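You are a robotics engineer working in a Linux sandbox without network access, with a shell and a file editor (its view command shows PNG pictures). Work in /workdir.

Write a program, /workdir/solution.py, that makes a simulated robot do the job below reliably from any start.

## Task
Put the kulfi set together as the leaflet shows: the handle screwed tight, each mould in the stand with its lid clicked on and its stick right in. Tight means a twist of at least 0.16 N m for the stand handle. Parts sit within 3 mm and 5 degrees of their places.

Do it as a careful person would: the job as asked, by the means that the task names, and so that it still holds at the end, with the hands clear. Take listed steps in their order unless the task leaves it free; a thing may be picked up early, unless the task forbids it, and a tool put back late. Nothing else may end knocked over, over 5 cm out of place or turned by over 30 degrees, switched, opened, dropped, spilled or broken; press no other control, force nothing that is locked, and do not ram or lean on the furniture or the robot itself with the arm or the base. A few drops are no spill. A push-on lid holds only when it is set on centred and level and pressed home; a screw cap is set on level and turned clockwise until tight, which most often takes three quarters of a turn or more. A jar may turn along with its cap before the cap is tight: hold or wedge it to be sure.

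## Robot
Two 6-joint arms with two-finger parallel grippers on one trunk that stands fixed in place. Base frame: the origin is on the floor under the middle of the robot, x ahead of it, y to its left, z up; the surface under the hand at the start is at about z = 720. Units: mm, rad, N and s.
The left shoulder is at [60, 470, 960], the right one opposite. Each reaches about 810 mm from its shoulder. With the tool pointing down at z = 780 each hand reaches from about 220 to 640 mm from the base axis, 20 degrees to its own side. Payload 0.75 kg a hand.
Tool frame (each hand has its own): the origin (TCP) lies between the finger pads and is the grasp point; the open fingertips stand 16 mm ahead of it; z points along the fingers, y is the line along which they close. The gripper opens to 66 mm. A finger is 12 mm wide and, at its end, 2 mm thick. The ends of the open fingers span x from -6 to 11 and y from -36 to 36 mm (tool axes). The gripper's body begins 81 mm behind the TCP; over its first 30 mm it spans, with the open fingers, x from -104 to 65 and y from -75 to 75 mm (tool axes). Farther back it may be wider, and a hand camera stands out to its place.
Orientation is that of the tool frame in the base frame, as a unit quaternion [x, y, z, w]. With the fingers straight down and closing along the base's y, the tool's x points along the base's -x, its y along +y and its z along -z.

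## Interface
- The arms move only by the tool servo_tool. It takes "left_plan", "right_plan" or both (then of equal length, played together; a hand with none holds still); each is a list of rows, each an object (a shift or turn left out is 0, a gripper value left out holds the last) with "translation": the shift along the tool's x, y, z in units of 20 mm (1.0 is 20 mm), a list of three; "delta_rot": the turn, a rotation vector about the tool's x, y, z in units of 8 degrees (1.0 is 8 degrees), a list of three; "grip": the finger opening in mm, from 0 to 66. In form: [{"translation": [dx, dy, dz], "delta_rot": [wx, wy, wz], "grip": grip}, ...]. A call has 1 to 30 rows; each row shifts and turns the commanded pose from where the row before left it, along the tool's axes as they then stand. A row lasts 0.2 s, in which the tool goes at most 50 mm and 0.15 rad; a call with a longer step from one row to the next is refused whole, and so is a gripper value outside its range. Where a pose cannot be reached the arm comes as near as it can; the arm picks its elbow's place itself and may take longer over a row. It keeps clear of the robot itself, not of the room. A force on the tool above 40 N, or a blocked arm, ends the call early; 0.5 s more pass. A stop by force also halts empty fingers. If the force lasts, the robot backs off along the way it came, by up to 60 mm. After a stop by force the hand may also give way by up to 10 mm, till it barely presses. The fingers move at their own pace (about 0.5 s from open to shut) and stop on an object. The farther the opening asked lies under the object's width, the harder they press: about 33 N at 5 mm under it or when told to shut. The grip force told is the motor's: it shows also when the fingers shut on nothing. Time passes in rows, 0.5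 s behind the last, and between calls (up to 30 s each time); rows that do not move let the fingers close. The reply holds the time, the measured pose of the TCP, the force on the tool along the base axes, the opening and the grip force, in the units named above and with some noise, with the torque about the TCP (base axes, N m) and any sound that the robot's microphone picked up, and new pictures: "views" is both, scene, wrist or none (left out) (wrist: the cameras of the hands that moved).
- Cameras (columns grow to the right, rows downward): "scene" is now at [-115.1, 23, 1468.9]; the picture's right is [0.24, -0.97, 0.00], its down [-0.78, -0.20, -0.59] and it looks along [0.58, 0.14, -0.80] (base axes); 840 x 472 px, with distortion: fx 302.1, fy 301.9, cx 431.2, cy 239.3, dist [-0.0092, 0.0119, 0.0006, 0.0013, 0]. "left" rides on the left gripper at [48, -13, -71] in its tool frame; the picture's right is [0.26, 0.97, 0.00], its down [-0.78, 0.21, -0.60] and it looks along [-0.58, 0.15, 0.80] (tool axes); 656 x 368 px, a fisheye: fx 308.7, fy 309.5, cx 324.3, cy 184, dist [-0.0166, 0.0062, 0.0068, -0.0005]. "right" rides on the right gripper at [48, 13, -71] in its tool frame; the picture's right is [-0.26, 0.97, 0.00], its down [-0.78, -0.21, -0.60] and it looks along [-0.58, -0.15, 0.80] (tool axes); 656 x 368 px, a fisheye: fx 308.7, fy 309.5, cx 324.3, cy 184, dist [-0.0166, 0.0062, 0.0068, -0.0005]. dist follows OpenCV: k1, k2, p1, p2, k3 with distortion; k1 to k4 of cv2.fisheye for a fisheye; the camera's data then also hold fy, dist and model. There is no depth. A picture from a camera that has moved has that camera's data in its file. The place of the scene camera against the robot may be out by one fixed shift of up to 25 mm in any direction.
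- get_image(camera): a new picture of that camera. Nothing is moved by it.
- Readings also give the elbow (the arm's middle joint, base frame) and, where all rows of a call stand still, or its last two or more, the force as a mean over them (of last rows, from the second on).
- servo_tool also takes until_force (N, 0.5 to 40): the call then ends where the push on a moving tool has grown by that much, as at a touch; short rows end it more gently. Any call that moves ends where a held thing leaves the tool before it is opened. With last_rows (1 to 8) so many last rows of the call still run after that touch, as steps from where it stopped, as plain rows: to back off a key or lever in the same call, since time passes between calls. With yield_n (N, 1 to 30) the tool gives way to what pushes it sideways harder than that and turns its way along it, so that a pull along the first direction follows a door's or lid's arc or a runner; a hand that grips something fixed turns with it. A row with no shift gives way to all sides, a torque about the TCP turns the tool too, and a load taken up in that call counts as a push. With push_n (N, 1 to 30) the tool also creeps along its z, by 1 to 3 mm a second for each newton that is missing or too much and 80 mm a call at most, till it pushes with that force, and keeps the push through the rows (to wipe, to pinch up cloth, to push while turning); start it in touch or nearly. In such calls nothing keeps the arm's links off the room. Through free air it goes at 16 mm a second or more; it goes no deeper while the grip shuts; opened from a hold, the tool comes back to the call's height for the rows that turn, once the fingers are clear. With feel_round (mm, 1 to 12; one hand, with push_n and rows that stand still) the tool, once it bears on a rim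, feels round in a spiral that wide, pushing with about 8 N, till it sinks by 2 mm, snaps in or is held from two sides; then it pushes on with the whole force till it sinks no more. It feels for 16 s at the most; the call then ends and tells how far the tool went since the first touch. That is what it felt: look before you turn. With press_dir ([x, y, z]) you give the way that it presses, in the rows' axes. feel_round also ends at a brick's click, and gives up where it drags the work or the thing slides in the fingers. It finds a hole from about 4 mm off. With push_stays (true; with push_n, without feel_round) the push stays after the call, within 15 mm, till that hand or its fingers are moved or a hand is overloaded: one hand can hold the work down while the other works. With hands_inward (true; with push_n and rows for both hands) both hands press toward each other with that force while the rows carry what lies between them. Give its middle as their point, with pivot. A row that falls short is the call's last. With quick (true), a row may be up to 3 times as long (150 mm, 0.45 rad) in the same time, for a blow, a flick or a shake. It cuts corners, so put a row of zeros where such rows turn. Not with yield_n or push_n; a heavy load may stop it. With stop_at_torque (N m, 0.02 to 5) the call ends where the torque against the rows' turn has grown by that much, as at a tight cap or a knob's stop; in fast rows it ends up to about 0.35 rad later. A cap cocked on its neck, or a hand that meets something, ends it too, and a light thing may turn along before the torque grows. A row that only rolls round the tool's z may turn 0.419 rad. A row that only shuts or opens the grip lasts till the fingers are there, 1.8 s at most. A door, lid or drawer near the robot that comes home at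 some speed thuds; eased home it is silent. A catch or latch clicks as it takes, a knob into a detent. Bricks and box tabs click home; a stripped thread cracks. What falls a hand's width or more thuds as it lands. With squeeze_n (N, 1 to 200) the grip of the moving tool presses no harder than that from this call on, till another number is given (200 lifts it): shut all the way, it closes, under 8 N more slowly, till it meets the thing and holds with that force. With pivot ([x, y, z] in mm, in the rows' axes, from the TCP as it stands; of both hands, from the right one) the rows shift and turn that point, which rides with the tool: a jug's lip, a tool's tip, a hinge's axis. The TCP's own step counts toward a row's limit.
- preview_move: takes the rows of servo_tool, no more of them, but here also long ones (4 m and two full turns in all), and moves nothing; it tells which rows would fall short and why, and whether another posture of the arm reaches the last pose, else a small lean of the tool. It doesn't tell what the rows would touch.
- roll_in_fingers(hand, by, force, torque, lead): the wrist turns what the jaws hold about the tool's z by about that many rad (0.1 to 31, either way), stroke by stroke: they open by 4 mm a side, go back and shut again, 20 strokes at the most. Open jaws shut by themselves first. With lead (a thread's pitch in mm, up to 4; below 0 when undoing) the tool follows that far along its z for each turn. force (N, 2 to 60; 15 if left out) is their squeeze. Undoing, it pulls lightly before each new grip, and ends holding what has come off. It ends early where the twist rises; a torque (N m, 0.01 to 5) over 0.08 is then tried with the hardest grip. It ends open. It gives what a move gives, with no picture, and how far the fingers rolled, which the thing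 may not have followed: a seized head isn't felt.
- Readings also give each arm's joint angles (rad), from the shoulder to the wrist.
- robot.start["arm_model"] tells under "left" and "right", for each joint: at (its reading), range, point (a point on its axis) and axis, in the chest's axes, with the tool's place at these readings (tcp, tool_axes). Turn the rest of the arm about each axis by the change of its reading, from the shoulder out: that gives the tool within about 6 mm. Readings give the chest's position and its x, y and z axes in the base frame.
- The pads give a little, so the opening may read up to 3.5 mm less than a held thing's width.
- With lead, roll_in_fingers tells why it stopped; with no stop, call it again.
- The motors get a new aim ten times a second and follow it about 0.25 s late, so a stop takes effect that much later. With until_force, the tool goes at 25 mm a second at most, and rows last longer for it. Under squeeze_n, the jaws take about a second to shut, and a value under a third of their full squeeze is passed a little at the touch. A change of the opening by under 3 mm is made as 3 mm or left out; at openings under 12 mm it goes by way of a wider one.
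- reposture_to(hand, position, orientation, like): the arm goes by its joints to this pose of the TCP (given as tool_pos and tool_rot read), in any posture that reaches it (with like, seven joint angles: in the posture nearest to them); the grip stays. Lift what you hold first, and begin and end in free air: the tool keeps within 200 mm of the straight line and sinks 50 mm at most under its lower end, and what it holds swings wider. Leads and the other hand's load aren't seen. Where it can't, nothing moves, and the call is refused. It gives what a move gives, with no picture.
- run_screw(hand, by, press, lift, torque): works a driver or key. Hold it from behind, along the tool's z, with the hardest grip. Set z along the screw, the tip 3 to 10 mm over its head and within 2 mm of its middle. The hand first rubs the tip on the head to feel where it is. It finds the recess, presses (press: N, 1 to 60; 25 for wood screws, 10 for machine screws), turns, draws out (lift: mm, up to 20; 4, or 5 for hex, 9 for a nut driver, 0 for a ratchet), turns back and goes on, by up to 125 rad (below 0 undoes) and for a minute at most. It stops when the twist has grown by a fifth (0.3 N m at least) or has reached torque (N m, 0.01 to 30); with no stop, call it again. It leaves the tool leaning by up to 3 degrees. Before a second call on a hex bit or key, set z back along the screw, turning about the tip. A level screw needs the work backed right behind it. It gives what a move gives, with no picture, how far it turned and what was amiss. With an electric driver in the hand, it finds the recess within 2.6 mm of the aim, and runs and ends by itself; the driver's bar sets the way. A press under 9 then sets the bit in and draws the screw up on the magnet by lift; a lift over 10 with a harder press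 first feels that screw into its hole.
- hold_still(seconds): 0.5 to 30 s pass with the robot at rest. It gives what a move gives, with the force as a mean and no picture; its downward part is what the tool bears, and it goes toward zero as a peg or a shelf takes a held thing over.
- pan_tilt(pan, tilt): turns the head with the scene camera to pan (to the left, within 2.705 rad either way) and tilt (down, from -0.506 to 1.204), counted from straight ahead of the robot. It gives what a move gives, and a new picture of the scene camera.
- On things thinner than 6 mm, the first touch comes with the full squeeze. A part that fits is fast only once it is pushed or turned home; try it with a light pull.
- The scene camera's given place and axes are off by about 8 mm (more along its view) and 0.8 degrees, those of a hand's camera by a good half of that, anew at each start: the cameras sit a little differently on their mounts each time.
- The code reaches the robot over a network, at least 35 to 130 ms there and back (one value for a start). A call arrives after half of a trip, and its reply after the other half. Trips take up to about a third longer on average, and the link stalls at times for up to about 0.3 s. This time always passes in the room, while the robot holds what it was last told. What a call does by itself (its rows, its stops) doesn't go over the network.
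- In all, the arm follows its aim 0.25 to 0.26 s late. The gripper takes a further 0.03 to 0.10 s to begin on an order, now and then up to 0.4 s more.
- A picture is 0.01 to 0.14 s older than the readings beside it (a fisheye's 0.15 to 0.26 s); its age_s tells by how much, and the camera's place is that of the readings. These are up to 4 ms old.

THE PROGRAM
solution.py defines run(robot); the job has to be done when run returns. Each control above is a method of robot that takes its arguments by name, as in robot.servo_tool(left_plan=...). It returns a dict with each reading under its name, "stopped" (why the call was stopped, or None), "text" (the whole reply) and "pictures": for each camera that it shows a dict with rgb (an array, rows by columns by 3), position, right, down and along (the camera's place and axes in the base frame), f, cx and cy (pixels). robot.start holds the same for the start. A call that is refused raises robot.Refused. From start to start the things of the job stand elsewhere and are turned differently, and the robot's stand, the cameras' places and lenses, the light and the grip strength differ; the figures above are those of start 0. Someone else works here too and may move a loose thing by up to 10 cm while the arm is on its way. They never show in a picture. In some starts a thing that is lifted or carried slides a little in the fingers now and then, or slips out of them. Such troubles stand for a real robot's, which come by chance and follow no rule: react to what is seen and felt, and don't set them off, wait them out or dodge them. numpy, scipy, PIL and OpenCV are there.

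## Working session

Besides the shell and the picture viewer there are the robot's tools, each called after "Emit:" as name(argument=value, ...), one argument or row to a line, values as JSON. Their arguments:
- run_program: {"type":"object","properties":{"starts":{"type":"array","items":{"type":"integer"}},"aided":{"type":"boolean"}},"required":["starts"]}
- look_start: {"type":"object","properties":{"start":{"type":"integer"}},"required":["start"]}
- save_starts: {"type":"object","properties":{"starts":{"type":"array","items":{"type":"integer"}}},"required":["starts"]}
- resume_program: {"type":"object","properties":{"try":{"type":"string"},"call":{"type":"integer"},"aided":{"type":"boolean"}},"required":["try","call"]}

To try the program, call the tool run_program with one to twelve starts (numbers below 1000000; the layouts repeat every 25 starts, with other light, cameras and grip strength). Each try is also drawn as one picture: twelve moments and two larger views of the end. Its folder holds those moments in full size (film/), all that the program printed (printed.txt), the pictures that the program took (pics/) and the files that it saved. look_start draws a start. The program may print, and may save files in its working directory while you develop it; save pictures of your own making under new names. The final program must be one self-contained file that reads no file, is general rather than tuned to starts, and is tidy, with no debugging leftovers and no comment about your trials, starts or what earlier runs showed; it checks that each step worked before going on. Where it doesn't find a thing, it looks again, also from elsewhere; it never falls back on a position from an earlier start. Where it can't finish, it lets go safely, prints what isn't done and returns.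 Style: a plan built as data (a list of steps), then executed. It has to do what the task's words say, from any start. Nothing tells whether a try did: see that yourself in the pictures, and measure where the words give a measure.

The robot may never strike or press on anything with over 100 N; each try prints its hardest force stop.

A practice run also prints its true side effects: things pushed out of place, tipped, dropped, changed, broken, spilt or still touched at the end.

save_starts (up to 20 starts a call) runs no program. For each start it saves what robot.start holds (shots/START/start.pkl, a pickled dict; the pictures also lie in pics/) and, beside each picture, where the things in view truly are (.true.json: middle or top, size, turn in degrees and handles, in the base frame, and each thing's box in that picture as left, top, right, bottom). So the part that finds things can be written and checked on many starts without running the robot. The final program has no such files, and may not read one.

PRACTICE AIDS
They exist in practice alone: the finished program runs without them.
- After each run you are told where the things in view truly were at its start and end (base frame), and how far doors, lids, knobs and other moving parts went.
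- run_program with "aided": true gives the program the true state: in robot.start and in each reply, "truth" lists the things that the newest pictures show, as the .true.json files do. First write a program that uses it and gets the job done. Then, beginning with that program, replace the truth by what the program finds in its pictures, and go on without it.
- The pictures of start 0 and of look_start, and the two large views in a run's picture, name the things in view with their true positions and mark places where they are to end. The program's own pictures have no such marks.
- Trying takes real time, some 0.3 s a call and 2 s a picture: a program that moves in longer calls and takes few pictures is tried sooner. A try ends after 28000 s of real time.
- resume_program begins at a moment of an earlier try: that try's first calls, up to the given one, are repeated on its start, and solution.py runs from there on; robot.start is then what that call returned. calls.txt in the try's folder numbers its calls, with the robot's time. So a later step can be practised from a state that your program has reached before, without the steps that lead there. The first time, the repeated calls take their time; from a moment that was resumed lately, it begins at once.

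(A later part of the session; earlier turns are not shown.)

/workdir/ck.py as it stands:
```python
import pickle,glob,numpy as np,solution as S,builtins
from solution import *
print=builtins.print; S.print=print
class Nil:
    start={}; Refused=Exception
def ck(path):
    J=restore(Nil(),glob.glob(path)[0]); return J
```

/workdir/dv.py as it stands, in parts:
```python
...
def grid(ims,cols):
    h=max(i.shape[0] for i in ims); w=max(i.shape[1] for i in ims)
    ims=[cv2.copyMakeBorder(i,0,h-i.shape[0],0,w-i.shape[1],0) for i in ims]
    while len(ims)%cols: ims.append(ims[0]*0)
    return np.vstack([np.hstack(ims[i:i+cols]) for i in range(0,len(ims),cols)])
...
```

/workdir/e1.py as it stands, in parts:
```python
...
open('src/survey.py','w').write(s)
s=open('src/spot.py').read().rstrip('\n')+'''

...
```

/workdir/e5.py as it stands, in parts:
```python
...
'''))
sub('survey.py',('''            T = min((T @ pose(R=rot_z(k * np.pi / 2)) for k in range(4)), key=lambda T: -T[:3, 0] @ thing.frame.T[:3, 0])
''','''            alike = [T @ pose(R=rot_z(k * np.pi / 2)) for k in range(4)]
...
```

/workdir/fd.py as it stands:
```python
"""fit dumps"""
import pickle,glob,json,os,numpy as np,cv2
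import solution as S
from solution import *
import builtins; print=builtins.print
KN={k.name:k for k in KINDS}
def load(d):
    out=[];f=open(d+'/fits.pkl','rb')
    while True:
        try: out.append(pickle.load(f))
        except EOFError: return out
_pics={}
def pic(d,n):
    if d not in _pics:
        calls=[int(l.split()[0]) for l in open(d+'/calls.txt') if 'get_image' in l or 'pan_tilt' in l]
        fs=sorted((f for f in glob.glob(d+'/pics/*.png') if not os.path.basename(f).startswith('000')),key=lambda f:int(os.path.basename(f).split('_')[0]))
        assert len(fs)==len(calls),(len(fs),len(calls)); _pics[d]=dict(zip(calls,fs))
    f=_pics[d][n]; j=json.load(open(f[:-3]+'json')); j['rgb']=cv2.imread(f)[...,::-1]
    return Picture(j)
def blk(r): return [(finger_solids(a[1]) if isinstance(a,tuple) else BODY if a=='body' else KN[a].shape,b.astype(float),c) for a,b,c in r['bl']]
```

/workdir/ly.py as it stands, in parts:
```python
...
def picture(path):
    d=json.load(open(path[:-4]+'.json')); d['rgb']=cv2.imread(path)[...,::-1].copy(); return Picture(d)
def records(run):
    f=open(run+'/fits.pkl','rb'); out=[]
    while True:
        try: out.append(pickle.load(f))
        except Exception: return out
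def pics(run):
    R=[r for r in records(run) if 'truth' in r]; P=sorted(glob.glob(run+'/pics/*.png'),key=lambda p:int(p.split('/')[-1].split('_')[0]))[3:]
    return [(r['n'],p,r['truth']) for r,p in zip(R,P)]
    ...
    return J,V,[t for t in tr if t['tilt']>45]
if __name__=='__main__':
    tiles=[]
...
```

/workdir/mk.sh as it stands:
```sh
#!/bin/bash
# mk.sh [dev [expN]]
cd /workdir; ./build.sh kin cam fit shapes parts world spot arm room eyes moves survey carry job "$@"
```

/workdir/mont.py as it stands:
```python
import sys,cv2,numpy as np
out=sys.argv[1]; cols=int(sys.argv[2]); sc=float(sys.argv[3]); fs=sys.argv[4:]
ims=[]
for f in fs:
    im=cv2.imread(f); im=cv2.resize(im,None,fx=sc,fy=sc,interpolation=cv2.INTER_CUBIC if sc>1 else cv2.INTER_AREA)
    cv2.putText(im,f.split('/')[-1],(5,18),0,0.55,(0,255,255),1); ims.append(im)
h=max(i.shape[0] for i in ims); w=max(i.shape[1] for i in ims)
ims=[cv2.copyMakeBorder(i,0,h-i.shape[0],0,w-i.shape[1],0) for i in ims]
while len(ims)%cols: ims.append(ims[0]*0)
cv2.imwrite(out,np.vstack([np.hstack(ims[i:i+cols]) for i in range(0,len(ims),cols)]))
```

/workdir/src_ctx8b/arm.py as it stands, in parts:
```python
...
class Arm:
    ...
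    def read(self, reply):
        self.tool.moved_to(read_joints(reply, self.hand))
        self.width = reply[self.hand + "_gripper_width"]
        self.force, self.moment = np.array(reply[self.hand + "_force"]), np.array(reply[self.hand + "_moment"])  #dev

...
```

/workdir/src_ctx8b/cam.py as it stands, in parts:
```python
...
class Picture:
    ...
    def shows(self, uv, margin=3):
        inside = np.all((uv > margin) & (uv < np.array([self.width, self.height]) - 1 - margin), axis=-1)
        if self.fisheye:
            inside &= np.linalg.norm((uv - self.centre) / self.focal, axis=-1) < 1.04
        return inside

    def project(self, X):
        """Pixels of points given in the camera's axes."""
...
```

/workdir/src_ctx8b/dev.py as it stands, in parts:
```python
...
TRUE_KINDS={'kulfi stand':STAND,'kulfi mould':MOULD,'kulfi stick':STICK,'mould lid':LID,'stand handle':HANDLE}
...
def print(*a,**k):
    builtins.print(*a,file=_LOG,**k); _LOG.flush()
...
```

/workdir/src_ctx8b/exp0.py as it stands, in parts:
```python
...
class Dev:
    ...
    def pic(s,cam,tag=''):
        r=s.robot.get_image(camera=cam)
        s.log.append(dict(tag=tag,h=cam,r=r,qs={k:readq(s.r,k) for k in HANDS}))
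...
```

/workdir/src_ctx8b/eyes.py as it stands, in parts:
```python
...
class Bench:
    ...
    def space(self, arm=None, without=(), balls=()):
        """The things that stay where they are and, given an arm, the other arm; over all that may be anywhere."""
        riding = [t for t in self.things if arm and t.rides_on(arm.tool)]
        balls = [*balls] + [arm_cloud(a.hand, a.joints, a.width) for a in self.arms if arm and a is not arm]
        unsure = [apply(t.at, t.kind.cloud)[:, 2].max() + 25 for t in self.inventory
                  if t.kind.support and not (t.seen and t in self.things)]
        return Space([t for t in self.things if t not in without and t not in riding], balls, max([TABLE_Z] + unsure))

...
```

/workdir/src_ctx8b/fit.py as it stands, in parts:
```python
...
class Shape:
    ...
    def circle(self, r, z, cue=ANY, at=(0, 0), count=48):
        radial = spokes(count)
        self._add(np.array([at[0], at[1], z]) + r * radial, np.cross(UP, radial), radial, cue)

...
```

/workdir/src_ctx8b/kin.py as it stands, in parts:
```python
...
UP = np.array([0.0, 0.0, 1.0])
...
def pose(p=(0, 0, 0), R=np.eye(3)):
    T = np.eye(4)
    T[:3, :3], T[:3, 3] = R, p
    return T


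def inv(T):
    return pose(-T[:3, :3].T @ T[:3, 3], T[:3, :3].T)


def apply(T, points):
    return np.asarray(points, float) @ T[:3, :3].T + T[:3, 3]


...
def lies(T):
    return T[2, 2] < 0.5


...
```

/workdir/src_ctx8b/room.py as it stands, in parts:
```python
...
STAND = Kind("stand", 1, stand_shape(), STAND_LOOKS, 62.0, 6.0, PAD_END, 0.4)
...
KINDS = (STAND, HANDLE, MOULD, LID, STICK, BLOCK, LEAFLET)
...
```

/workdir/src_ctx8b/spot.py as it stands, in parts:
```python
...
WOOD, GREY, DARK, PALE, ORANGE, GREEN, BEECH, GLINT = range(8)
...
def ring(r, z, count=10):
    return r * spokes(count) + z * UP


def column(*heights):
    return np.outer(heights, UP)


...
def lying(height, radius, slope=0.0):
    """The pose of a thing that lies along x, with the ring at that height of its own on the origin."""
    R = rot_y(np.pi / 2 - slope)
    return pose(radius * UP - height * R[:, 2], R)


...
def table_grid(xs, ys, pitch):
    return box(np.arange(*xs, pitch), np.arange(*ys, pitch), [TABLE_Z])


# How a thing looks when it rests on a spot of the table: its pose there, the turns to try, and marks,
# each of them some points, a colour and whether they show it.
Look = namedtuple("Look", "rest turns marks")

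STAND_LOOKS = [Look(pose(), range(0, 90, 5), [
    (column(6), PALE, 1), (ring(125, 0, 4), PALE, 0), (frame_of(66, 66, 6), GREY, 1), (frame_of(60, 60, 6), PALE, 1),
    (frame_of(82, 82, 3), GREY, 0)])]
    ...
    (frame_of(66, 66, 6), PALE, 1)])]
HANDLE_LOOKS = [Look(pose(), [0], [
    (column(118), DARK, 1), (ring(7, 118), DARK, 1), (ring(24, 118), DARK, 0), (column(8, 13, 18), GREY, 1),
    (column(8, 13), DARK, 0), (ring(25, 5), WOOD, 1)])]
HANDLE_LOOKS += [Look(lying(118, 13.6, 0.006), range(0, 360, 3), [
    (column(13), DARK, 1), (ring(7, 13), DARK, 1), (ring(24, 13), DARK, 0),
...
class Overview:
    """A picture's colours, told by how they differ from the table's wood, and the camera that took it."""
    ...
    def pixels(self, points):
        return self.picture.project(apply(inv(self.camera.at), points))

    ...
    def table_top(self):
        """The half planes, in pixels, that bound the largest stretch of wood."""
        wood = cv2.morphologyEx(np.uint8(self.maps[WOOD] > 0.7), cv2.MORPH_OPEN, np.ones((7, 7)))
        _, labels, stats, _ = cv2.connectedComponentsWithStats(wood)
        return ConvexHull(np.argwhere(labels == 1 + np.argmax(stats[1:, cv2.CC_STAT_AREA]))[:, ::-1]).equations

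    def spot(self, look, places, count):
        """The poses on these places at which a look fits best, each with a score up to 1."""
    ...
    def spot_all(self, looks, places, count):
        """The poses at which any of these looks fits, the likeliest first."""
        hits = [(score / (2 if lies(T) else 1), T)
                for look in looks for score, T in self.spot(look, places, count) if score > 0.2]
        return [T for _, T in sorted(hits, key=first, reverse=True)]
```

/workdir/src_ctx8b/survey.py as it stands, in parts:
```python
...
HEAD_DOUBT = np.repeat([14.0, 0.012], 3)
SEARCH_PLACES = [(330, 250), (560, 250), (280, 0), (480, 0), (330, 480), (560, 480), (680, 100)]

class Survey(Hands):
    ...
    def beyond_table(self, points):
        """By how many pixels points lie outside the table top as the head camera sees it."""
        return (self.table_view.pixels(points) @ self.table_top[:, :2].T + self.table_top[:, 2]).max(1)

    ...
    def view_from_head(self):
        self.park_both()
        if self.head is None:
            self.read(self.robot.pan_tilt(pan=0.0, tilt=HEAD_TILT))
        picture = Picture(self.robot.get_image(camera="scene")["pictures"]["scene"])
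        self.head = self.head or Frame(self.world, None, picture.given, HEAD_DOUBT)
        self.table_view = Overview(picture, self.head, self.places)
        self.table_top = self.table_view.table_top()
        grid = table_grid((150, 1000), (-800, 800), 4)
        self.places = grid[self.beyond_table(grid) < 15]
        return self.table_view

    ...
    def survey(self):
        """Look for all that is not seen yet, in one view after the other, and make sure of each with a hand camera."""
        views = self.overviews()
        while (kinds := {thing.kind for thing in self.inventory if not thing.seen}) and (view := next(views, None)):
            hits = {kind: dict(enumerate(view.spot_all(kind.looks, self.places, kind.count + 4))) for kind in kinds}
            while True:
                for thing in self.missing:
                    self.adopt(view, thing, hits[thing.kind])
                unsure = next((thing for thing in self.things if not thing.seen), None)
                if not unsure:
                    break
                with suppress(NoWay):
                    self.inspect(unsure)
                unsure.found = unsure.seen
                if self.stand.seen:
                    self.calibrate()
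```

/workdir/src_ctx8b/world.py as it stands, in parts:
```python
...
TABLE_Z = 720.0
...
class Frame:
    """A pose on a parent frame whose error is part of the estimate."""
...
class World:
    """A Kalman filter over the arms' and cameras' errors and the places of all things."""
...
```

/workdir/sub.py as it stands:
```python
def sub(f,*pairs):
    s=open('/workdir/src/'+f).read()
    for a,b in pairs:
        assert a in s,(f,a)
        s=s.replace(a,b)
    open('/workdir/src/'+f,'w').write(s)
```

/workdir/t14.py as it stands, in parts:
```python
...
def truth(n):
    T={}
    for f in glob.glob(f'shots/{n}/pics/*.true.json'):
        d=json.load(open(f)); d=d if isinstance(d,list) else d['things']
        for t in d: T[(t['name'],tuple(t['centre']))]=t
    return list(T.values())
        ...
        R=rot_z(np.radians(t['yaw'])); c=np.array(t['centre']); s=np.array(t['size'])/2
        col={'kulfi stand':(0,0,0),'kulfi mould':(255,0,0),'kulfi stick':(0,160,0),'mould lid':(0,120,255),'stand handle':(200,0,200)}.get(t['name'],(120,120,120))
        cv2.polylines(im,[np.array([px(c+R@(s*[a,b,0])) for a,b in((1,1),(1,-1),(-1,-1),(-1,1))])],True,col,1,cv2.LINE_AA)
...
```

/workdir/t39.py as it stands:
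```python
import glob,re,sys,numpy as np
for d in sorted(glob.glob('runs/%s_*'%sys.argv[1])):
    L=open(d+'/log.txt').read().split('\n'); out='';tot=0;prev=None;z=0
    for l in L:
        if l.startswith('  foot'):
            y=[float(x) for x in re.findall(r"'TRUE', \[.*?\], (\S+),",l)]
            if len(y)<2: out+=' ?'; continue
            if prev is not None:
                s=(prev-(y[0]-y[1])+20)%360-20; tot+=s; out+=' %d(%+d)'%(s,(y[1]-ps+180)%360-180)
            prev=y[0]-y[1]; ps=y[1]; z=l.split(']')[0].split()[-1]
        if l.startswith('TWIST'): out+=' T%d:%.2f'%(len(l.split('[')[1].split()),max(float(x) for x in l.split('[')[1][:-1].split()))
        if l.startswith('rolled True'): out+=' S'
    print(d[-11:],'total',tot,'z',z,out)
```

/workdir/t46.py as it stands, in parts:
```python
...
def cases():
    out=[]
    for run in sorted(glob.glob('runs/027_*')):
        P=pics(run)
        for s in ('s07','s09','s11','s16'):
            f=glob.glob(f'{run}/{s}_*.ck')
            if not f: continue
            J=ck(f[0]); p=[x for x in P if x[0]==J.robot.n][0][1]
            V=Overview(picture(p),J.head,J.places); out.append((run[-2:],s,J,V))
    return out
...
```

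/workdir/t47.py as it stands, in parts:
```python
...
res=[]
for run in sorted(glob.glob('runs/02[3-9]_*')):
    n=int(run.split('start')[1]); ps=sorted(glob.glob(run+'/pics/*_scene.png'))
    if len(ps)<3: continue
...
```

```bash
cd /workdir; grep -v "^    " runs/034_start88/log.txt | sed "s/('TRUE', //; s/\.0//g" | cut -c1-150 | grep -v "spot \(lid\|stick\|mould\)" | head -64 | awk '{ if ($1=="spot") {sub(/\[566.*est./,""); print} else print substr($0,1,95)}'
```

```text
  CHECKPOINT s00 call 2 t 1.6
  spot stand 0 [511, -18, 754], -149, 0, [720, 788], 'est', [522, -6, 754], 0)
  spot handle 0 , [466, 180, 784.2], 0)
  spot leaflet 0 None
  look 9 right stand n849 s0.63-05 x3 | 
  look 10 right stand n850 s0.62-00 x3 | 
  look 12 right stand n841 s0.61-03 x2 | 
  look 14 right stand n857 s0.64-03 x9 | 
  look 16 left stand n839 s0.62-05 x3 | handle!!,n131,s0.15-09,x10
  look 18 left stand n848 s0.60-03 x2 | handle!!,n44,s0.12-0.17,x1 mould!!,n124,s0.16-09,x9
  look 20 left stand n831 s0.63-03 x2 | handle!!,n59,s0.25-0.14,x3
  look 22 left stand n463 s0.61-03 x0; handle!! n122 s09-0.10 x3; handle!! n122 s0.10-0.10 x2; 
  look 24 left handle!! n131 s0.11-09 x6; handle!! n131 s0.11-09 x4; handle!! n132 s0.13-0.10 x
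  spot handle 1 , [630, -0, 782.8], 0)
  look 26 right stand n468 s0.67-03 x1; handle!! n97 s0.17-0.10 x9; handle!! n133 s0.32-09 x20;
  look 28 right stand n610 s0.64-03 x3; handle!! n132 s0.12-08 x5; handle!! n130 s0.15-09 x10; 
  spot handle 4 , [453.3, 649.5, 731.6], 89.7)
  look 30 left handle!! n126 s0.12-0.12 x7; handle!! n126 s0.12-0.12 x3; handle!! n124 s0.17-0.
  look 32 left handle!! n124 s0.11-0.12 x4; handle!! n124 s0.11-0.12 x2; handle!! n125 s0.13-0.
  spot handle 5 , [479.4, -661.1, 731.5], 89.7)
  look 34 right handle!! n124 s0.12-0.11 x3; handle!! n127 s0.15-0.12 x11; handle!! n126 s0.16-
  look 36 right handle!! n125 s0.16-0.11 x3; handle!! n125 s0.22-0.12 x13; handle!! n125 s0.22-
  spot handle 6 , [547.5, -658.4, 731.5], 89.7)
  look 37 right handle!! n129 s0.22-0.11 x4; handle!! n129 s0.22-0.11 x3; handle!! n128 s0.21-0
  look 39 right handle!! n121 s0.17-0.11 x4; handle!! n121 s0.17-0.12 x3; handle!! n123 s0.17-0
  look 41 left mould n123 s0.85-0.10 x0 | 
  look 43 left mould!! n122 s08-0.10 x1; mould!! n122 s08-0.10 x2; mould!! n122 s0.20-0.11 x8 |
  look 45 left mould!! n122 s09-0.10 x1; mould!! n122 s09-0.10 x1; mould!! n122 s09-0.11 x1 | 
  spot handle 2 , [613.9, 240.4, 731.3], 89.7)
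  look 46 left handle!! n113 s0.24-0.12 x4; handle!! n114 s0.24-0.12 x1; handle!! n113 s0.21-0.
  look 48 left stand n192 s0.68-05 x1; handle!! n131 s0.25-0.10 x18; handle!! n130 s0.20-0.11 x
  look 50 right mould!! n122 s05-0.10 x2; mould!! n122 s05-0.10 x2; mould!! n122 s07-0.11 x2 | 
  look 52 right mould!! n122 s05-0.10 x1; mould!! n122 s05-0.10 x1; mould!! n123 s04-0.11 x1 | 
  look 54 left stand n197 s0.66-05 x0; mould n122 s0.88-0.10 x13 | 
  look 56 right stick n67 s0.87-0.14 x1 | 
  spot handle 0 , [402, 345, 731.1], 89.7)
  spot handle 1 , [203.4, 132.2, 731.2], 89.7)
  spot handle 2 , [308.6, 159.5, 731.1], 89.6)
  spot handle 3 , [676.4, 359.8, 731.1], 89.7)
  spot handle 0 , [396.5, -338.6, 731.1], 89.6)
  spot handle 1 , [249.1, -160.4, 731.1], 89.7)
  spot handle 2 , [208.4, -146.5, 731.1], 89.7)
  spot handle 0 , [645.7, 220.6, 731.1], 89.7)
  spot handle 1 , [608.1, 125.1, 731.1], 89.7)
  spot handle 2 , [482.5, 202.2, 731.1], 89.7)
  spot handle 3 , [361, 239, 731.1], 89.6)
  spot handle 0 , [538, -450, 782], 0)
  spot handle 1 , [651.6, -110.8, 731.1], 89.7)
  spot handle 2 , [475.5, -335.7, 731.1], 89.7)
  spot handle 3 , [544.3, -645.2, 731.1], 89.7)
  spot handle 0 [604, 129, 733], 175, 90, [716, 751], 'est', [252.6, -54.9, 731.1], 89.6)
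  spot handle 1 [604, 129, 733], 175, 90, [716, 751], 'est', [240.4, 110.8, 731.2], 89.7)
  spot handle 2 [604, 129, 733], 175, 90, [716, 751], 'est', [336.7, -71.7, 731.1], 89.6)
  spot handle 3 [604, 129, 733], 175, 90, [716, 751], 'est', [384.5, 335.3, 731.1], 89.7)
  spot handle 4 [604, 129, 733], 175, 90, [716, 751], 'est', [328.9, -222.5, 731.1], 89.6)
  spot handle 0 [604, 129, 733], 175, 90, [716, 751], 'est', [275.9, 125.1, 731.1], 89.7)
  spot handle 4 [604, 129, 733], 175, 90, [716, 751], 'est', [207.7, -114.2, 731.1], 89.7)
  spot handle 0 [604, 129, 733], 175, 90, [716, 751], 'est', [608.4, 130.1, 731.1], 89.7)
  CHECKPOINT s01 call 72 t 216.4
TROUBLE 72 t 216.4 set the handle on the stand: no hand can get at a handle
  CHECKPOINT s00 call 72 t 216.4
  CHECKPOINT s01 call 72 t 216.4
TROUBLE 72 t 216.4 set the handle on the stand: no hand can get at a handle
  CHECKPOINT s00 call 72 t 216.4
```

```bash
cd /workdir && cat > e6.py <<'E'
from sub import sub
import re
sub('spot.py',('''# How a thing looks when it rests on a spot of the table: its pose there, the turns to try, and marks,
# each of them some points, a colour and whether they show it.
Look = namedtuple("Look", "rest turns marks")''','''# How a thing looks when it rests on a spot of the table: how much a match counts, the thing's pose there, the turns
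# to try, and marks, each of them some points, a colour and whether they show it.
Look = namedtuple("Look", "weight rest turns marks")'''),
('''HANDLE_LOOKS = [Look(pose(), [0], [
    (column(118), DARK, 1), (ring(7, 118), DARK, 1), (ring(24, 118), DARK, 0), (column(8, 13, 18), GREY, 1),
    (column(8, 13), DARK, 0), (ring(25, 5), WOOD, 1)])]
''','''KNOB_MARKS = [(column(118), DARK, 1), (ring(7, 118), DARK, 1), (ring(24, 118), DARK, 0)]
HANDLE_LOOKS = [Look(pose(), [0], KNOB_MARKS + [
    (column(8, 13, 18), GREY, 1), (column(8, 13), DARK, 0), (ring(25, 5), WOOD, 1)])]
HANDLE_LOOKS += [Look(0.6, pose(), [0], KNOB_MARKS)]
'''),
('''        hits = [(score / (2 if lies(T) else 1), T)
                for look in looks for score, T in self.spot(look, places, count) if score > 0.2]''',
'''        hits = [(score * look.weight, T)
                for look in looks for score, T in self.spot(look, places, count) if score > 0.2]'''))
s=open('src/spot.py').read(); s=s.replace('Look(pose(','Look(1.0, pose(').replace('Look(lying(','Look(0.4, lying('); open('src/spot.py','w').write(s)
E
python3 e6.py; ./mk.sh dev; cat > t48.py <<'E'
"""recall of the colour spotting on parked head pictures"""
from ly import *
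from t14 import truth
import sys
def heads():
    seen={}
    for run in sorted(glob.glob('runs/02[3-9]_*')+glob.glob('runs/0[3-9]?_*')):
        ps=sorted(glob.glob(run+'/pics/*_scene.png'))
        if len(ps)>=3 and int(ps[2].split('/')[-1][:3])<15: seen[int(run.split('start')[1])]=ps[2]
    for n,p in sorted(seen.items()):
        P=picture(p); V=Overview(P,Frame(World(),None,P.given,HEAD_DOUBT),table_grid((300,600),(-400,400),4))
        top=V.table_top(); g=table_grid((150,1000),(-800,800),4); g=g[(V.pixels(g)@top[:,:2].T+top[:,2]).max(1)<15]
        L=[]
        for t in [t for m in (n%25,n%25+25,n%25+50) for t in truth(m)]:
            if not any(t['name']==u['name'] and np.linalg.norm(np.subtract(t['centre'],u['centre']))<9 for u in L): L.append(t)
        yield n,V,g,L
if __name__=='__main__':
  N=0
  for n,V,g,L in heads():
    N+=1; out=[]
    off=V.spot(STAND_LOOKS[0],g,1)[0][1][:2,3]-[t for t in L if t['name']=='kulfi stand'][0]['centre'][:2]
    for name,kind in TRUE_KINDS.items():
        if kind is STAND: continue
        H=sorted([(s*l.weight,T) for l in kind.looks if not lies(l.rest) for s,T in V.spot(l,g,10) if s>0.2],key=first,reverse=True)
        for t in L:
            if t['name']==name:
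                k=[i for i,(s,T) in enumerate(H) if np.linalg.norm(T[:2,3]-off-t['centre'][:2])<22]
                if not k: out.append(kind.name+' MISSED')
                elif k[0]>=kind.count or H[k[0]][0]<0.3: out.append('%s #%d %.2f'%(kind.name,k[0],H[k[0]][0]))
    if out: print(n,', '.join(out),end=' | ')
  print('of',N)
E
python3 t48.py
```

```text
21 lid MISSED | 28 mould #4 0.71 | 29 handle #4 0.59 | 31 handle #3 0.58 | 33 handle #4 0.60 | 37 stick MISSED, stick MISSED | 38 handle #3 0.60 | 41 stick MISSED | 44 handle #3 0.60 | 54 handle #4 0.60 | 55 stick MISSED, stick MISSED, stick MISSED, stick MISSED, lid MISSED | 56 handle #2 0.60 | 58 handle #3 0.59 | 60 stick MISSED, stick MISSED, stick MISSED | 63 handle #3 0.60 | 69 handle #1 0.60 | 79 handle #4 0.58 | 81 handle #3 0.60 | 83 handle #1 0.60 | 88 handle #1 0.60 | of 62
```

```bash
cd /workdir && cat > e7.py <<'E'
from sub import sub
sub('eyes.py',('''        unsure = [apply(t.at, t.kind.cloud)[:, 2].max() + 25 for t in self.inventory
                  if t.kind.support and not (t.seen and t in self.things)]
''','''        unsure = [max(apply(t.at, t.kind.cloud)[:, 2].max(), TABLE_Z + t.kind.height) + 25 for t in self.inventory
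                  if t.kind.support and not (t.seen and t in self.things)]
'''))
sub('survey.py',('''                for thing in self.missing:
''','''                for thing in sorted(self.missing, key=lambda thing: thing is self.handle):
'''),
('''        self.places = grid[self.beyond_table(grid) < 15]
''','''        self.places = grid[np.minimum(self.beyond_table(grid), self.beyond_table(grid + HIDDEN_STRIP)) < 15]
'''),
('''SEARCH_PLACES = [(330, 250), (560, 250), (280, 0), (480, 0), (330, 480), (560, 480), (680, 100)]''',
'''HIDDEN_STRIP = np.array([70.0, 0.0, 0.0])
SEARCH_PLACES = [(210, 280), (330, 250), (560, 250), (210, 50), (480, 0), (330, 480), (560, 480), (680, 100)]'''))
E
python3 e7.py; ./mk.sh dev; sed -i 's/<22\]/<35]/' t48.py; python3 t48.py | sed 's/[0-9]* handle #[0-4] 0.[56][0-9] | //g'; python3 dry.py 21; cat > t49.py <<'E'
from ly import *
tiles=[]
for p in sorted(glob.glob('runs/033_start21/pics/*_right.png'))[:22]:
    P=picture(p); X=apply(inv(P.given),[206,-325,731]); uv=P.project(X)
    if X[2]>0 and P.shows(uv): print(p[-13:],uv.round(),P.given[:3,3].round(),end='; '); tiles.append(cv2.resize(cv2.circle(P.rgb[...,::-1].copy(),tuple(uv.astype(int)),40,(0,255,0)),None,fx=.5,fy=.5))
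tiles=tiles[:4]
cv2.imwrite('v/a.png',np.hstack(tiles))
E
python3 t49.py
```

```text
21 lid MISSED | 28 mould #4 0.71 | 55 stick MISSED, stick MISSED | of 62
== 21 cpu 32 robot 809 pics 179
STAND [488. -43.] [-80.     0.     0.52] 10.0 [] | handle L 24 0.2 all 0.4 | mould L 24 0.0 all 0.2 | mould R 24 0.0 all 0.2 | mould L 24 0.0 all 0.9 | mould L 45 0.0 all 4.5 | STAND [409.15 -41.74] [-25.    43.3    1.83] 10.0 [] | mould L 24 0.0 all 0.8 | lid R 0 0.0 all 0.1 | lid R 12 0.0 all 0.1 | lid R 24 0.5 all 2.3 | STAND [385.     1.57] [-17.68 -17.68   2.88] 10.0 [] | lid R 12 0.5 all 0.6 | lid R 24 1.6 all 1.6 | stick R 0 0.1 all 0.1 | stick R 12 0.0 all 0.0 | stick R -12 0.1 all 2.9 | STAND [368.07 -16.2 ] [ 0.    0.   -3.14] 10.0 [] | stick R 0 0.1 all 0.1 | stick R 12 0.0 all 0.0Traceback (most recent call last):
  File "/workdir/t49.py", line 7, in <module>
    cv2.imwrite('v/a.png',np.hstack(tiles))
                          ~~~~~~~~~^^^^^^^
    return _nx.concatenate(arrs, 1, dtype=dtype, casting=casting)
           ~~~~~~~~~~~~~~~^^^^^^^^^^^^^^^^^^^^^^^^^^^^^^^^^^^^^^^
ValueError: need at least one array to concatenate
```

View /workdir/v/a.png

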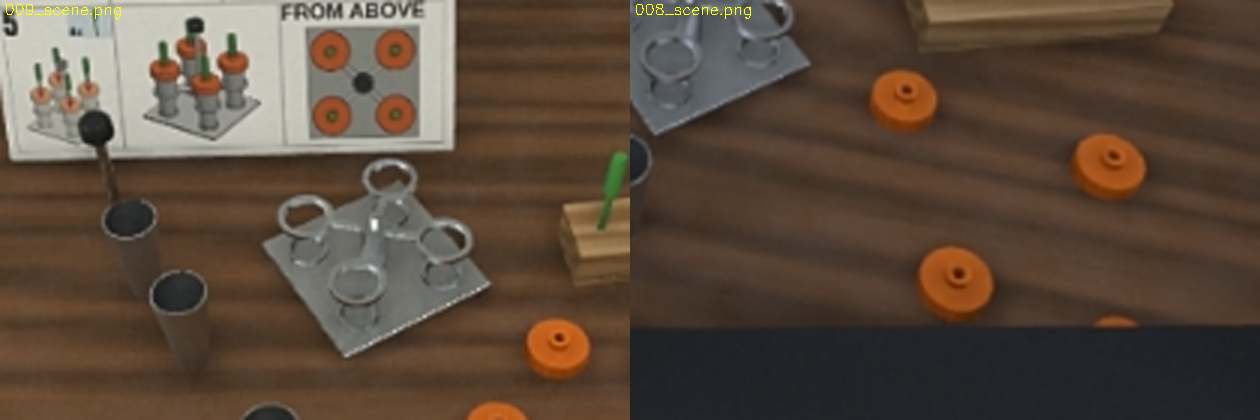

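```bash
cd /workdir && cat > t50.py <<'E'
"""t50.py RUNDIR t0 t1 [scale cols]: montage of a clean run's pictures between two robot times"""
import sys,glob,cv2,numpy as np
run,t0,t1=sys.argv[1],float(sys.argv[2]),float(sys.argv[3]); sc=float(sys.argv[4]) if len(sys.argv)>4 else .33; cols=int(sys.argv[5]) if len(sys.argv)>5 else 6
C=[l.split() for l in open(run+'/calls.txt')]; C=[(int(c[0]),float(c[1])) for c in C if c[3] in('get_image','pan_tilt')]
P=sorted(glob.glob(run+'/pics/*.png'),key=lambda p:int(p.split('/')[-1].split('_')[0]))[3:]
tiles=[]
for (n,t),p in zip(C,P):
    if t0<=t<=t1:
        im=cv2.resize(cv2.imread(p),None,fx=sc,fy=sc,interpolation=cv2.INTER_AREA); im=cv2.resize(im,(int(656*sc),int(368*sc)))
        tiles.append(cv2.putText(im,'%ds %s'%(t,p.split('/')[-1][:5]),(2,12),0,.42,(0,255,255),1))
while len(tiles)%cols: tiles.append(0*tiles[0])
cv2.imwrite('v/a.png',np.vstack([np.hstack(tiles[i:i+cols]) for i in range(0,len(tiles),cols)])); print(len(C),len(P),len(tiles))
E
python3 t50.py runs/033_start89 385 560
```

```text
220 220 30
```

View /workdir/v/a.png

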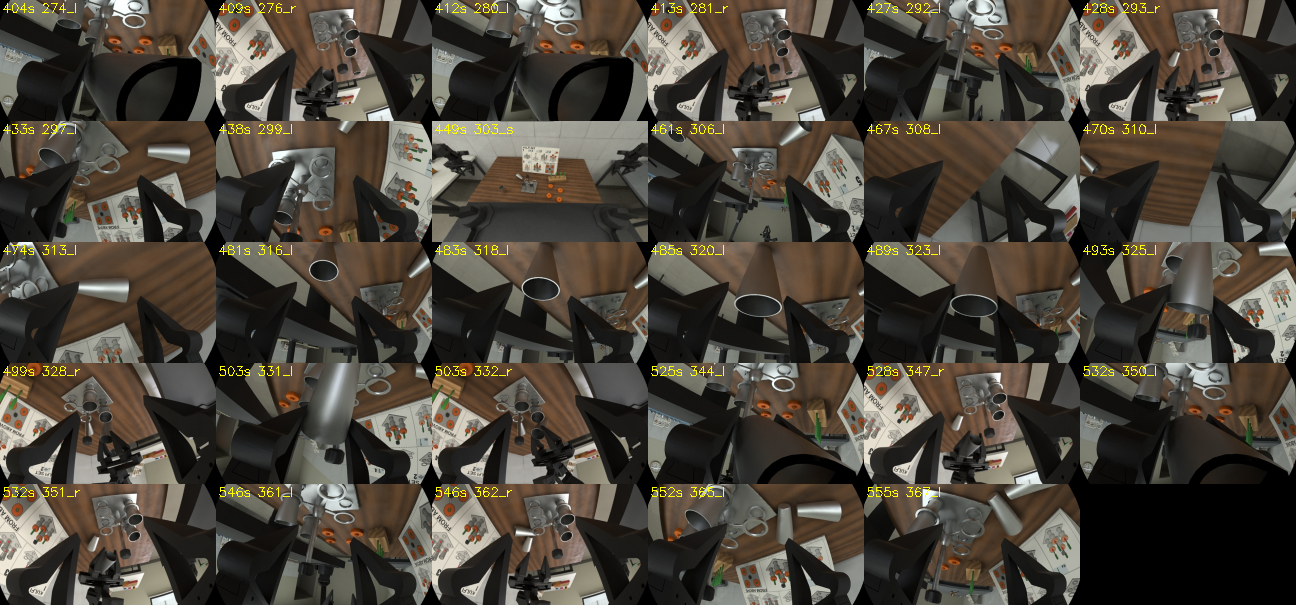

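```bash
cd /workdir; ls runs/033_start89/pics/2[4-7]*.png | xargs -n1 basename | tr '\n' ' '; awk '$2>370&&$2<405 || $2>488&&$2<526{printf "%s:%s:%s ",$1,$2,substr($4,1,3)}' runs/033_start89/calls.txt; cd runs/033_start89/pics; python3 /workdir/mont.py /workdir/v/a.png 2 1 325_left.png 328_right.png 331_left.png 332_right.png; python3 - <<'E'
import json,numpy as np
for f in '325_left 331_left 344_left 274_left 328_right'.split():
    d=json.load(open(f+'.json')); print(f,np.round(d['position']),np.round(d['along'],2))
E
```

```text
241_left.png 245_left.png 247_left.png 250_left.png 253_left.png 255_left.png 256_right.png 259_left.png 260_right.png 274_left.png 276_right.png 215:370.7:ser 216:372.5:ser 217:372.6:get 218:378.2:ser 219:378.3:get 220:378.7:get 221:380.6:ser 222:381.9:ser 223:382.0:get 224:382.4:get 225:383.8:ser 226:385.1:ser 227:386.5:ser 228:387.7:ser 229:389.1:ser 230:390.4:ser 231:392.0:ser 232:393.4:ser 233:394.9:ser 234:396.7:ser 235:399.1:ser 236:404.9:ser 237:404.9:get 282:489.0:ser 283:489.1:get 284:493.5:ser 285:493.5:get 286:499.6:ser 287:499.7:get 288:501.6:ser 289:503.0:ser 290:503.1:get 291:503.4:get 292:504.8:ser 293:506.2:ser 294:507.8:ser 295:509.1:ser 296:510.5:ser 297:511.9:ser 298:513.9:ser 299:515.5:ser 300:517.1:ser 301:519.6:ser 302:525.4:ser 303:525.5:get 325_left [364. 270. 926.] [ 0.16 -0.83 -0.53]
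331_left [360. 274. 888.] [ 0.12 -0.95 -0.29]
344_left [509. 241. 904.] [-0.64 -0.71 -0.29]
274_left [512. 243. 900.] [-0.64 -0.72 -0.26]
328_right [ 203.  -22. 1014.] [ 0.5   0.7  -0.52]
```

View /workdir/v/a.png

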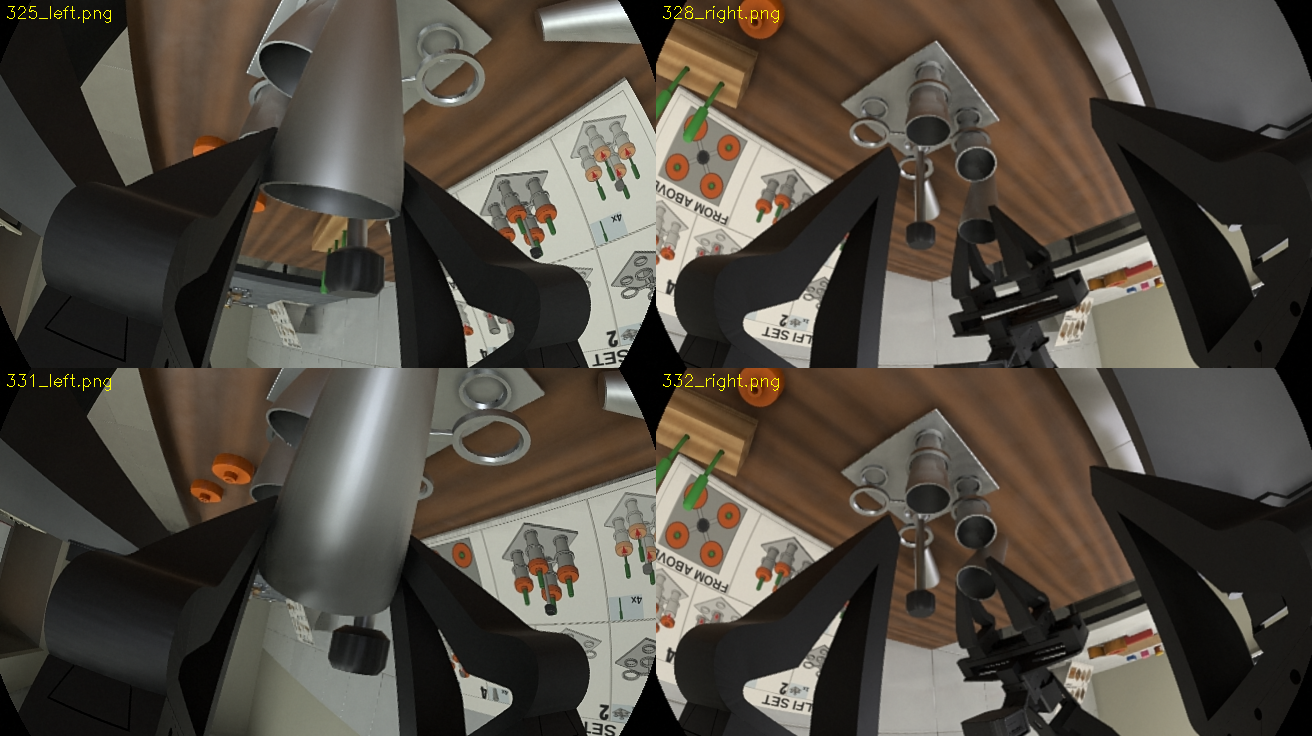

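```bash
cd /workdir; python3 t50.py runs/033_start89 262 372 .33 6;  awk '$2>318&&$2<362{printf "%s:%s:%s ",$1,$2,substr($4,1,3)}' runs/033_start89/calls.txt; grep "^STAND\|^CHOOSE m\|^FITTED m" runs/034_start89/log.txt | cut -c1-100
```

```text
220 220 24
183:318.4:ser 184:320.2:ser 185:321.6:ser 186:322.5:ser 187:325.3:ser 188:325.4:get 189:325.6:get 190:330.8:ser 191:331.6:ser 192:331.6:get 193:333.9:ser 194:334.0:get 195:335.9:ser 196:335.9:get 197:337.1:ser 198:338.8:ser 199:340.4:ser 200:341.7:ser 201:347.1:ser 202:349.3:ser 203:350.9:ser 204:351.8:ser 205:354.4:ser 206:354.4:get STAND [462.26  62.49] [-40.    69.28   0.52] 10.0 []
CHOOSE mould right lean 35 pick 0.0 all 1.1
FITTED mould 2 [-0.5  -0.26  0.43] [0.   0.01] t 275.2
CHOOSE mould left lean 24 pick 0.0 all 1.1
FITTED mould 1 [ 0.33 -0.85 -0.13] [0. 0.] t 326.6
CHOOSE mould left lean 24 pick 0.0 all 1.6
STAND [416.21 135.87] [0.   0.   1.31] 10.0 []
CHOOSE mould left lean 24 pick 0.0 all 1.5
FITTED mould 0 [ 0.13  0.06 -0.15] [-0. -0.] t 402.4
CHOOSE mould left lean 24 pick 0.0 all 1.7
CHOOSE mould left lean 24 pick 0.0 all 1.7
FITTED mould 3 [ 0.08 -0.01 -0.22] [-0. -0.] t 439.4
STAND [413.99 136.65] [ -90.   -155.88   -1.57] 10.0 []
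STAND [319.3  -16.86] [  6.47 -24.15  -1.31] 10.0 []
```

View /workdir/v/a.png

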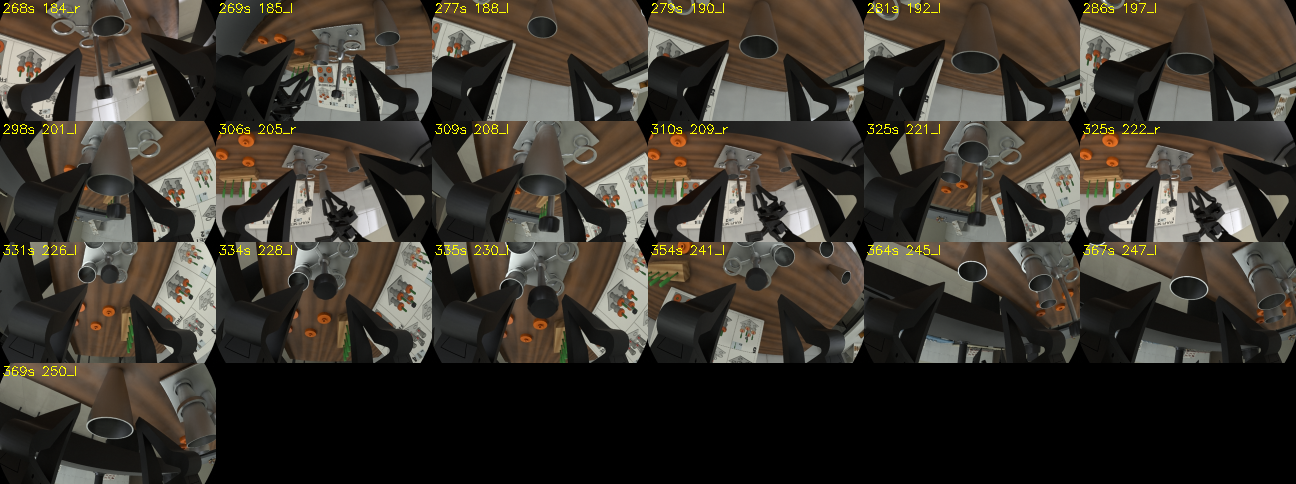

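```bash
cd /workdir; cat > t51.py <<'E'
"""durations of the screw strokes from calls.txt"""
import sys,glob
for run in sorted(glob.glob('runs/%s_*'%sys.argv[1])):
    C=[l.split() for l in open(run+'/calls.txt')]; t=[float(c[1]) for c in C]; k=''.join(c[3][0] for c in C); d=[b-a for a,b in zip([0]+t,t)]
    # a stroke: roll, press, grip, roll back, picture
    S=[(i,d[i-4],d[i-1]) for i in range(8,len(C)) if k[i-7:i+1]=='sssssssg' and t[i]<520 and k[i+1:i+2]!='g']
    j=[n for n,(i,a,b) in enumerate(S) if a>4.2 and 3<b<5.5]
    if j: print(run[-7:],' '.join('%d:%.1f/%.1f'%s for s in S[j[0]:j[0]+8]))
E
python3 t51.py 033; python3 t51.py 034; python3 t39.py 034; grep "^rolled" runs/034_start89/log.txt | cut -c1-140; cd runs/033_start89/pics; python3 /workdir/mont.py /workdir/v/a.png 2 1 226_left.png 241_left.png
```

```text
start20 84:7.0/3.6 92:5.8/3.6 100:6.2/3.6 108:7.0/3.6 125:12.6/1.2
start22 74:7.9/3.6 82:6.2/3.8 90:7.8/3.6 98:8.6/3.6 233:2.0/2.4
start23 86:6.2/3.7 96:4.6/3.6 104:4.6/3.6 112:4.7/3.7 131:10.2/1.2 232:2.2/2.4
start24 103:6.1/3.6 111:7.8/3.6 119:7.8/3.6 127:6.9/3.5 265:2.0/2.6
start87 76:4.6/3.6 85:4.6/3.5 94:4.6/3.6 102:8.2/3.6 237:1.6/2.8
start89 77:6.2/3.5 86:7.7/3.5 94:6.6/3.6 102:4.6/3.6 205:2.2/2.6 236:1.5/5.8
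start90 85:5.3/3.6 94:4.6/3.5 102:6.6/3.6 110:5.4/3.5 218:1.8/2.3
start91 69:7.4/3.6 77:8.6/3.6 87:7.4/3.6 98:4.6/3.6 172:2.1/2.6
start92 86:6.6/3.6 94:6.6/3.6 102:7.0/3.6 113:4.6/3.7 213:1.8/2.7
start93 80:4.5/3.6 91:5.0/3.6 99:6.1/3.6 107:5.8/3.6 211:1.8/2.4
start20 89:7.0/3.7 97:7.8/3.6 105:6.7/3.6 114:6.2/3.7 249:2.0/2.5
start89 73:4.6/3.6 81:6.9/3.7 89:7.0/3.6 97:8.1/3.6 202:2.0/2.8
034_start20 total 1440.0 z 52.99  318(+0) 314(+0) 315(+0) 314(+0) S 176(+0) S 3(+0)
034_start88 total 0 z 0 
034_start89 total 1440.0 z 53.37  315(+0) 314(+0) 316(+0) 314(+0) S 176(+0) S 5(+0)
rolled False 0.12 5.49 t 125.3 tcp [416.31 135.83 895.65] F [ 4.2 -3.7  8.4] M [ 0.06 -0.12  0.16] w 26.5 lag [-1. 17. 10. -1.  0. 13.]
rolled False 0.12 5.49 t 142.6 tcp [416.01 135.99 896.02] F [ 1.4 -0.5  6.8] M [-0.17 -0.13  0.15] w 26.5 lag [-0. 21.  9. -1.  6.  6.]
rolled False 0.12 5.49 t 160.5 tcp [415.63 135.75 893.69] F [-0.4 -2.3  5.4] M [ 0.21 -0.1   0.16] w 26.5 lag [ 1. 18. 10. -2.  1.  7.]
rolled False 0.12 5.49 t 179.2 tcp [415.63 135.99 892.86] F [-0.4 -0.3  6.3] M [ 0.14 -0.09  0.13] w 26.2 lag [ 1. 18. 10. -0. -0. 11.]
rolled True 0.12 2.99 t 195.7 tcp [414.87 136.25 892.77] F [-0.8  1.8  6.1] M [-0.12 -0.01  0.13] w 26.5 lag [ 1. 20. 10. -0.  2.  5.]
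rolled True 0.28 0.43 t 215.3 tcp [414.65 137.69 883.72] F [-0.7  0.7  6.2] M [-0.12 -0.01  0.03] w 23.2 lag [ 1. 22.  9. -1.  2.  6.]
```

View /workdir/v/a.png

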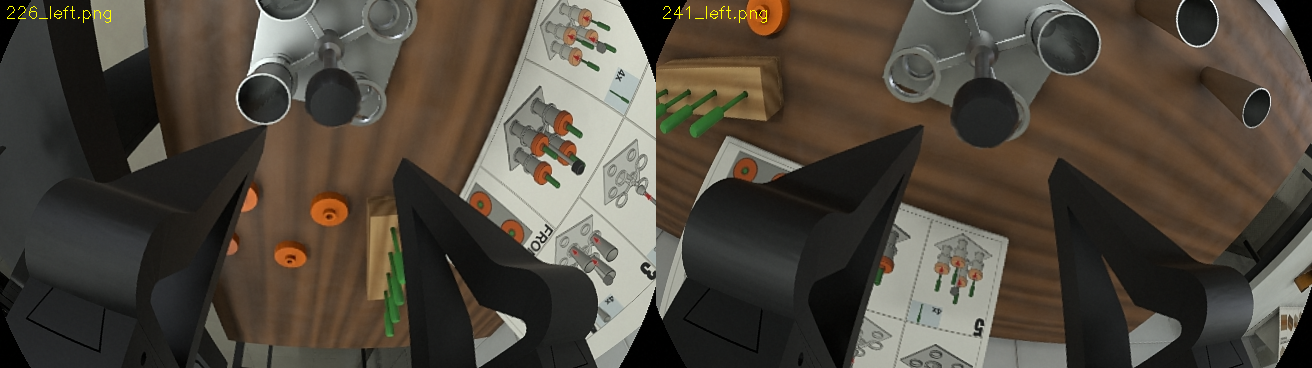

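```bash
cd /workdir
awk '$1>=100&&$1<=126{printf "%s:%.1f%s ",$1,$2-p,substr($4,1,1)} {p=$2}' runs/033_start89/calls.txt; echo; awk '$1>=95&&$1<=118{printf "%s:%.1f%s ",$1,$2-p,substr($4,1,1)} {p=$2}' runs/034_start89/calls.txt; echo; cat runs/03[14]_*/log.txt runs/027_*/log.txt | grep "^lifted\|^carried" | awk '{gsub(/[\[\]]/," "); if($17>15) print $1,$7,$17}' | sort -k2 -n | awk 'NR<=8{printf "%s; ",$0} {a[NR]=$0} END{print "... median",a[int(NR/2)],"max",a[NR],NR}'; cat > t52.py <<'E'
from ly import *
from collections import Counter
C=Counter(); deep=[]
for run in sorted(glob.glob('runs/027_*')+glob.glob('runs/031_*')+glob.glob('runs/034_*')):
    last={}
    for r in records(run):
        if r.get('held') is True and np.linalg.norm(r['T'][:3,3])<1e9 and np.linalg.norm(apply(r['T'],{k.name:k for k in KINDS}[r['kind']].grip_height*UP))<110: last[r['n']]=(r['kind'],r['good'])
    C.update(last.values())
    deep+=[float(l.replace('[',' ').replace(']',' ').split()[4]) for l in open(run+'/log.txt') if l.startswith('    press')]
print(C,np.percentile(deep,[0,1,5,50]))
E
python3 t52.py
```

```text
100:1.6s 101:0.9s 102:3.6s 103:0.0g 104:1.7s 105:1.5s 106:1.3s 107:4.3s 108:0.8r 109:1.5s 110:1.0s 111:2.4s 112:0.0g 113:1.8s 114:1.3s 115:1.0s 116:2.2s 117:1.3s 118:0.7r 119:1.6s 120:1.0s 121:0.9s 122:0.1g 123:2.7s 124:7.3s 125:3.5s 126:0.9s 
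95:1.6s 96:0.9s 97:3.6s 98:0.0g 99:1.7s 100:1.5s 101:1.7s 102:4.8s 103:0.7r 104:1.6s 105:1.0s 106:2.4s 107:0.0g 108:1.7s 109:1.5s 110:1.5s 111:9.2s 112:0.7r 113:1.6s 114:1.0s 115:1.1s 116:0.1g 117:2.7s 118:7.1s 
carried 896.59 26.2; carried 897.01 26.5; carried 897.67 26.4; carried 898.01 26.2; carried 898.26 26.2; carried 898.89 26.7; carried 899. 26.6; carried 899.49 26.5; ... median carried 903.52 26.2 max lifted 909.56 26.5 114
Counter({('mould', True): 242, ('stick', True): 236, ('lid', True): 234, ('handle', True): 59}) [-15.44 -14.54 -12.46 -10.29]
```

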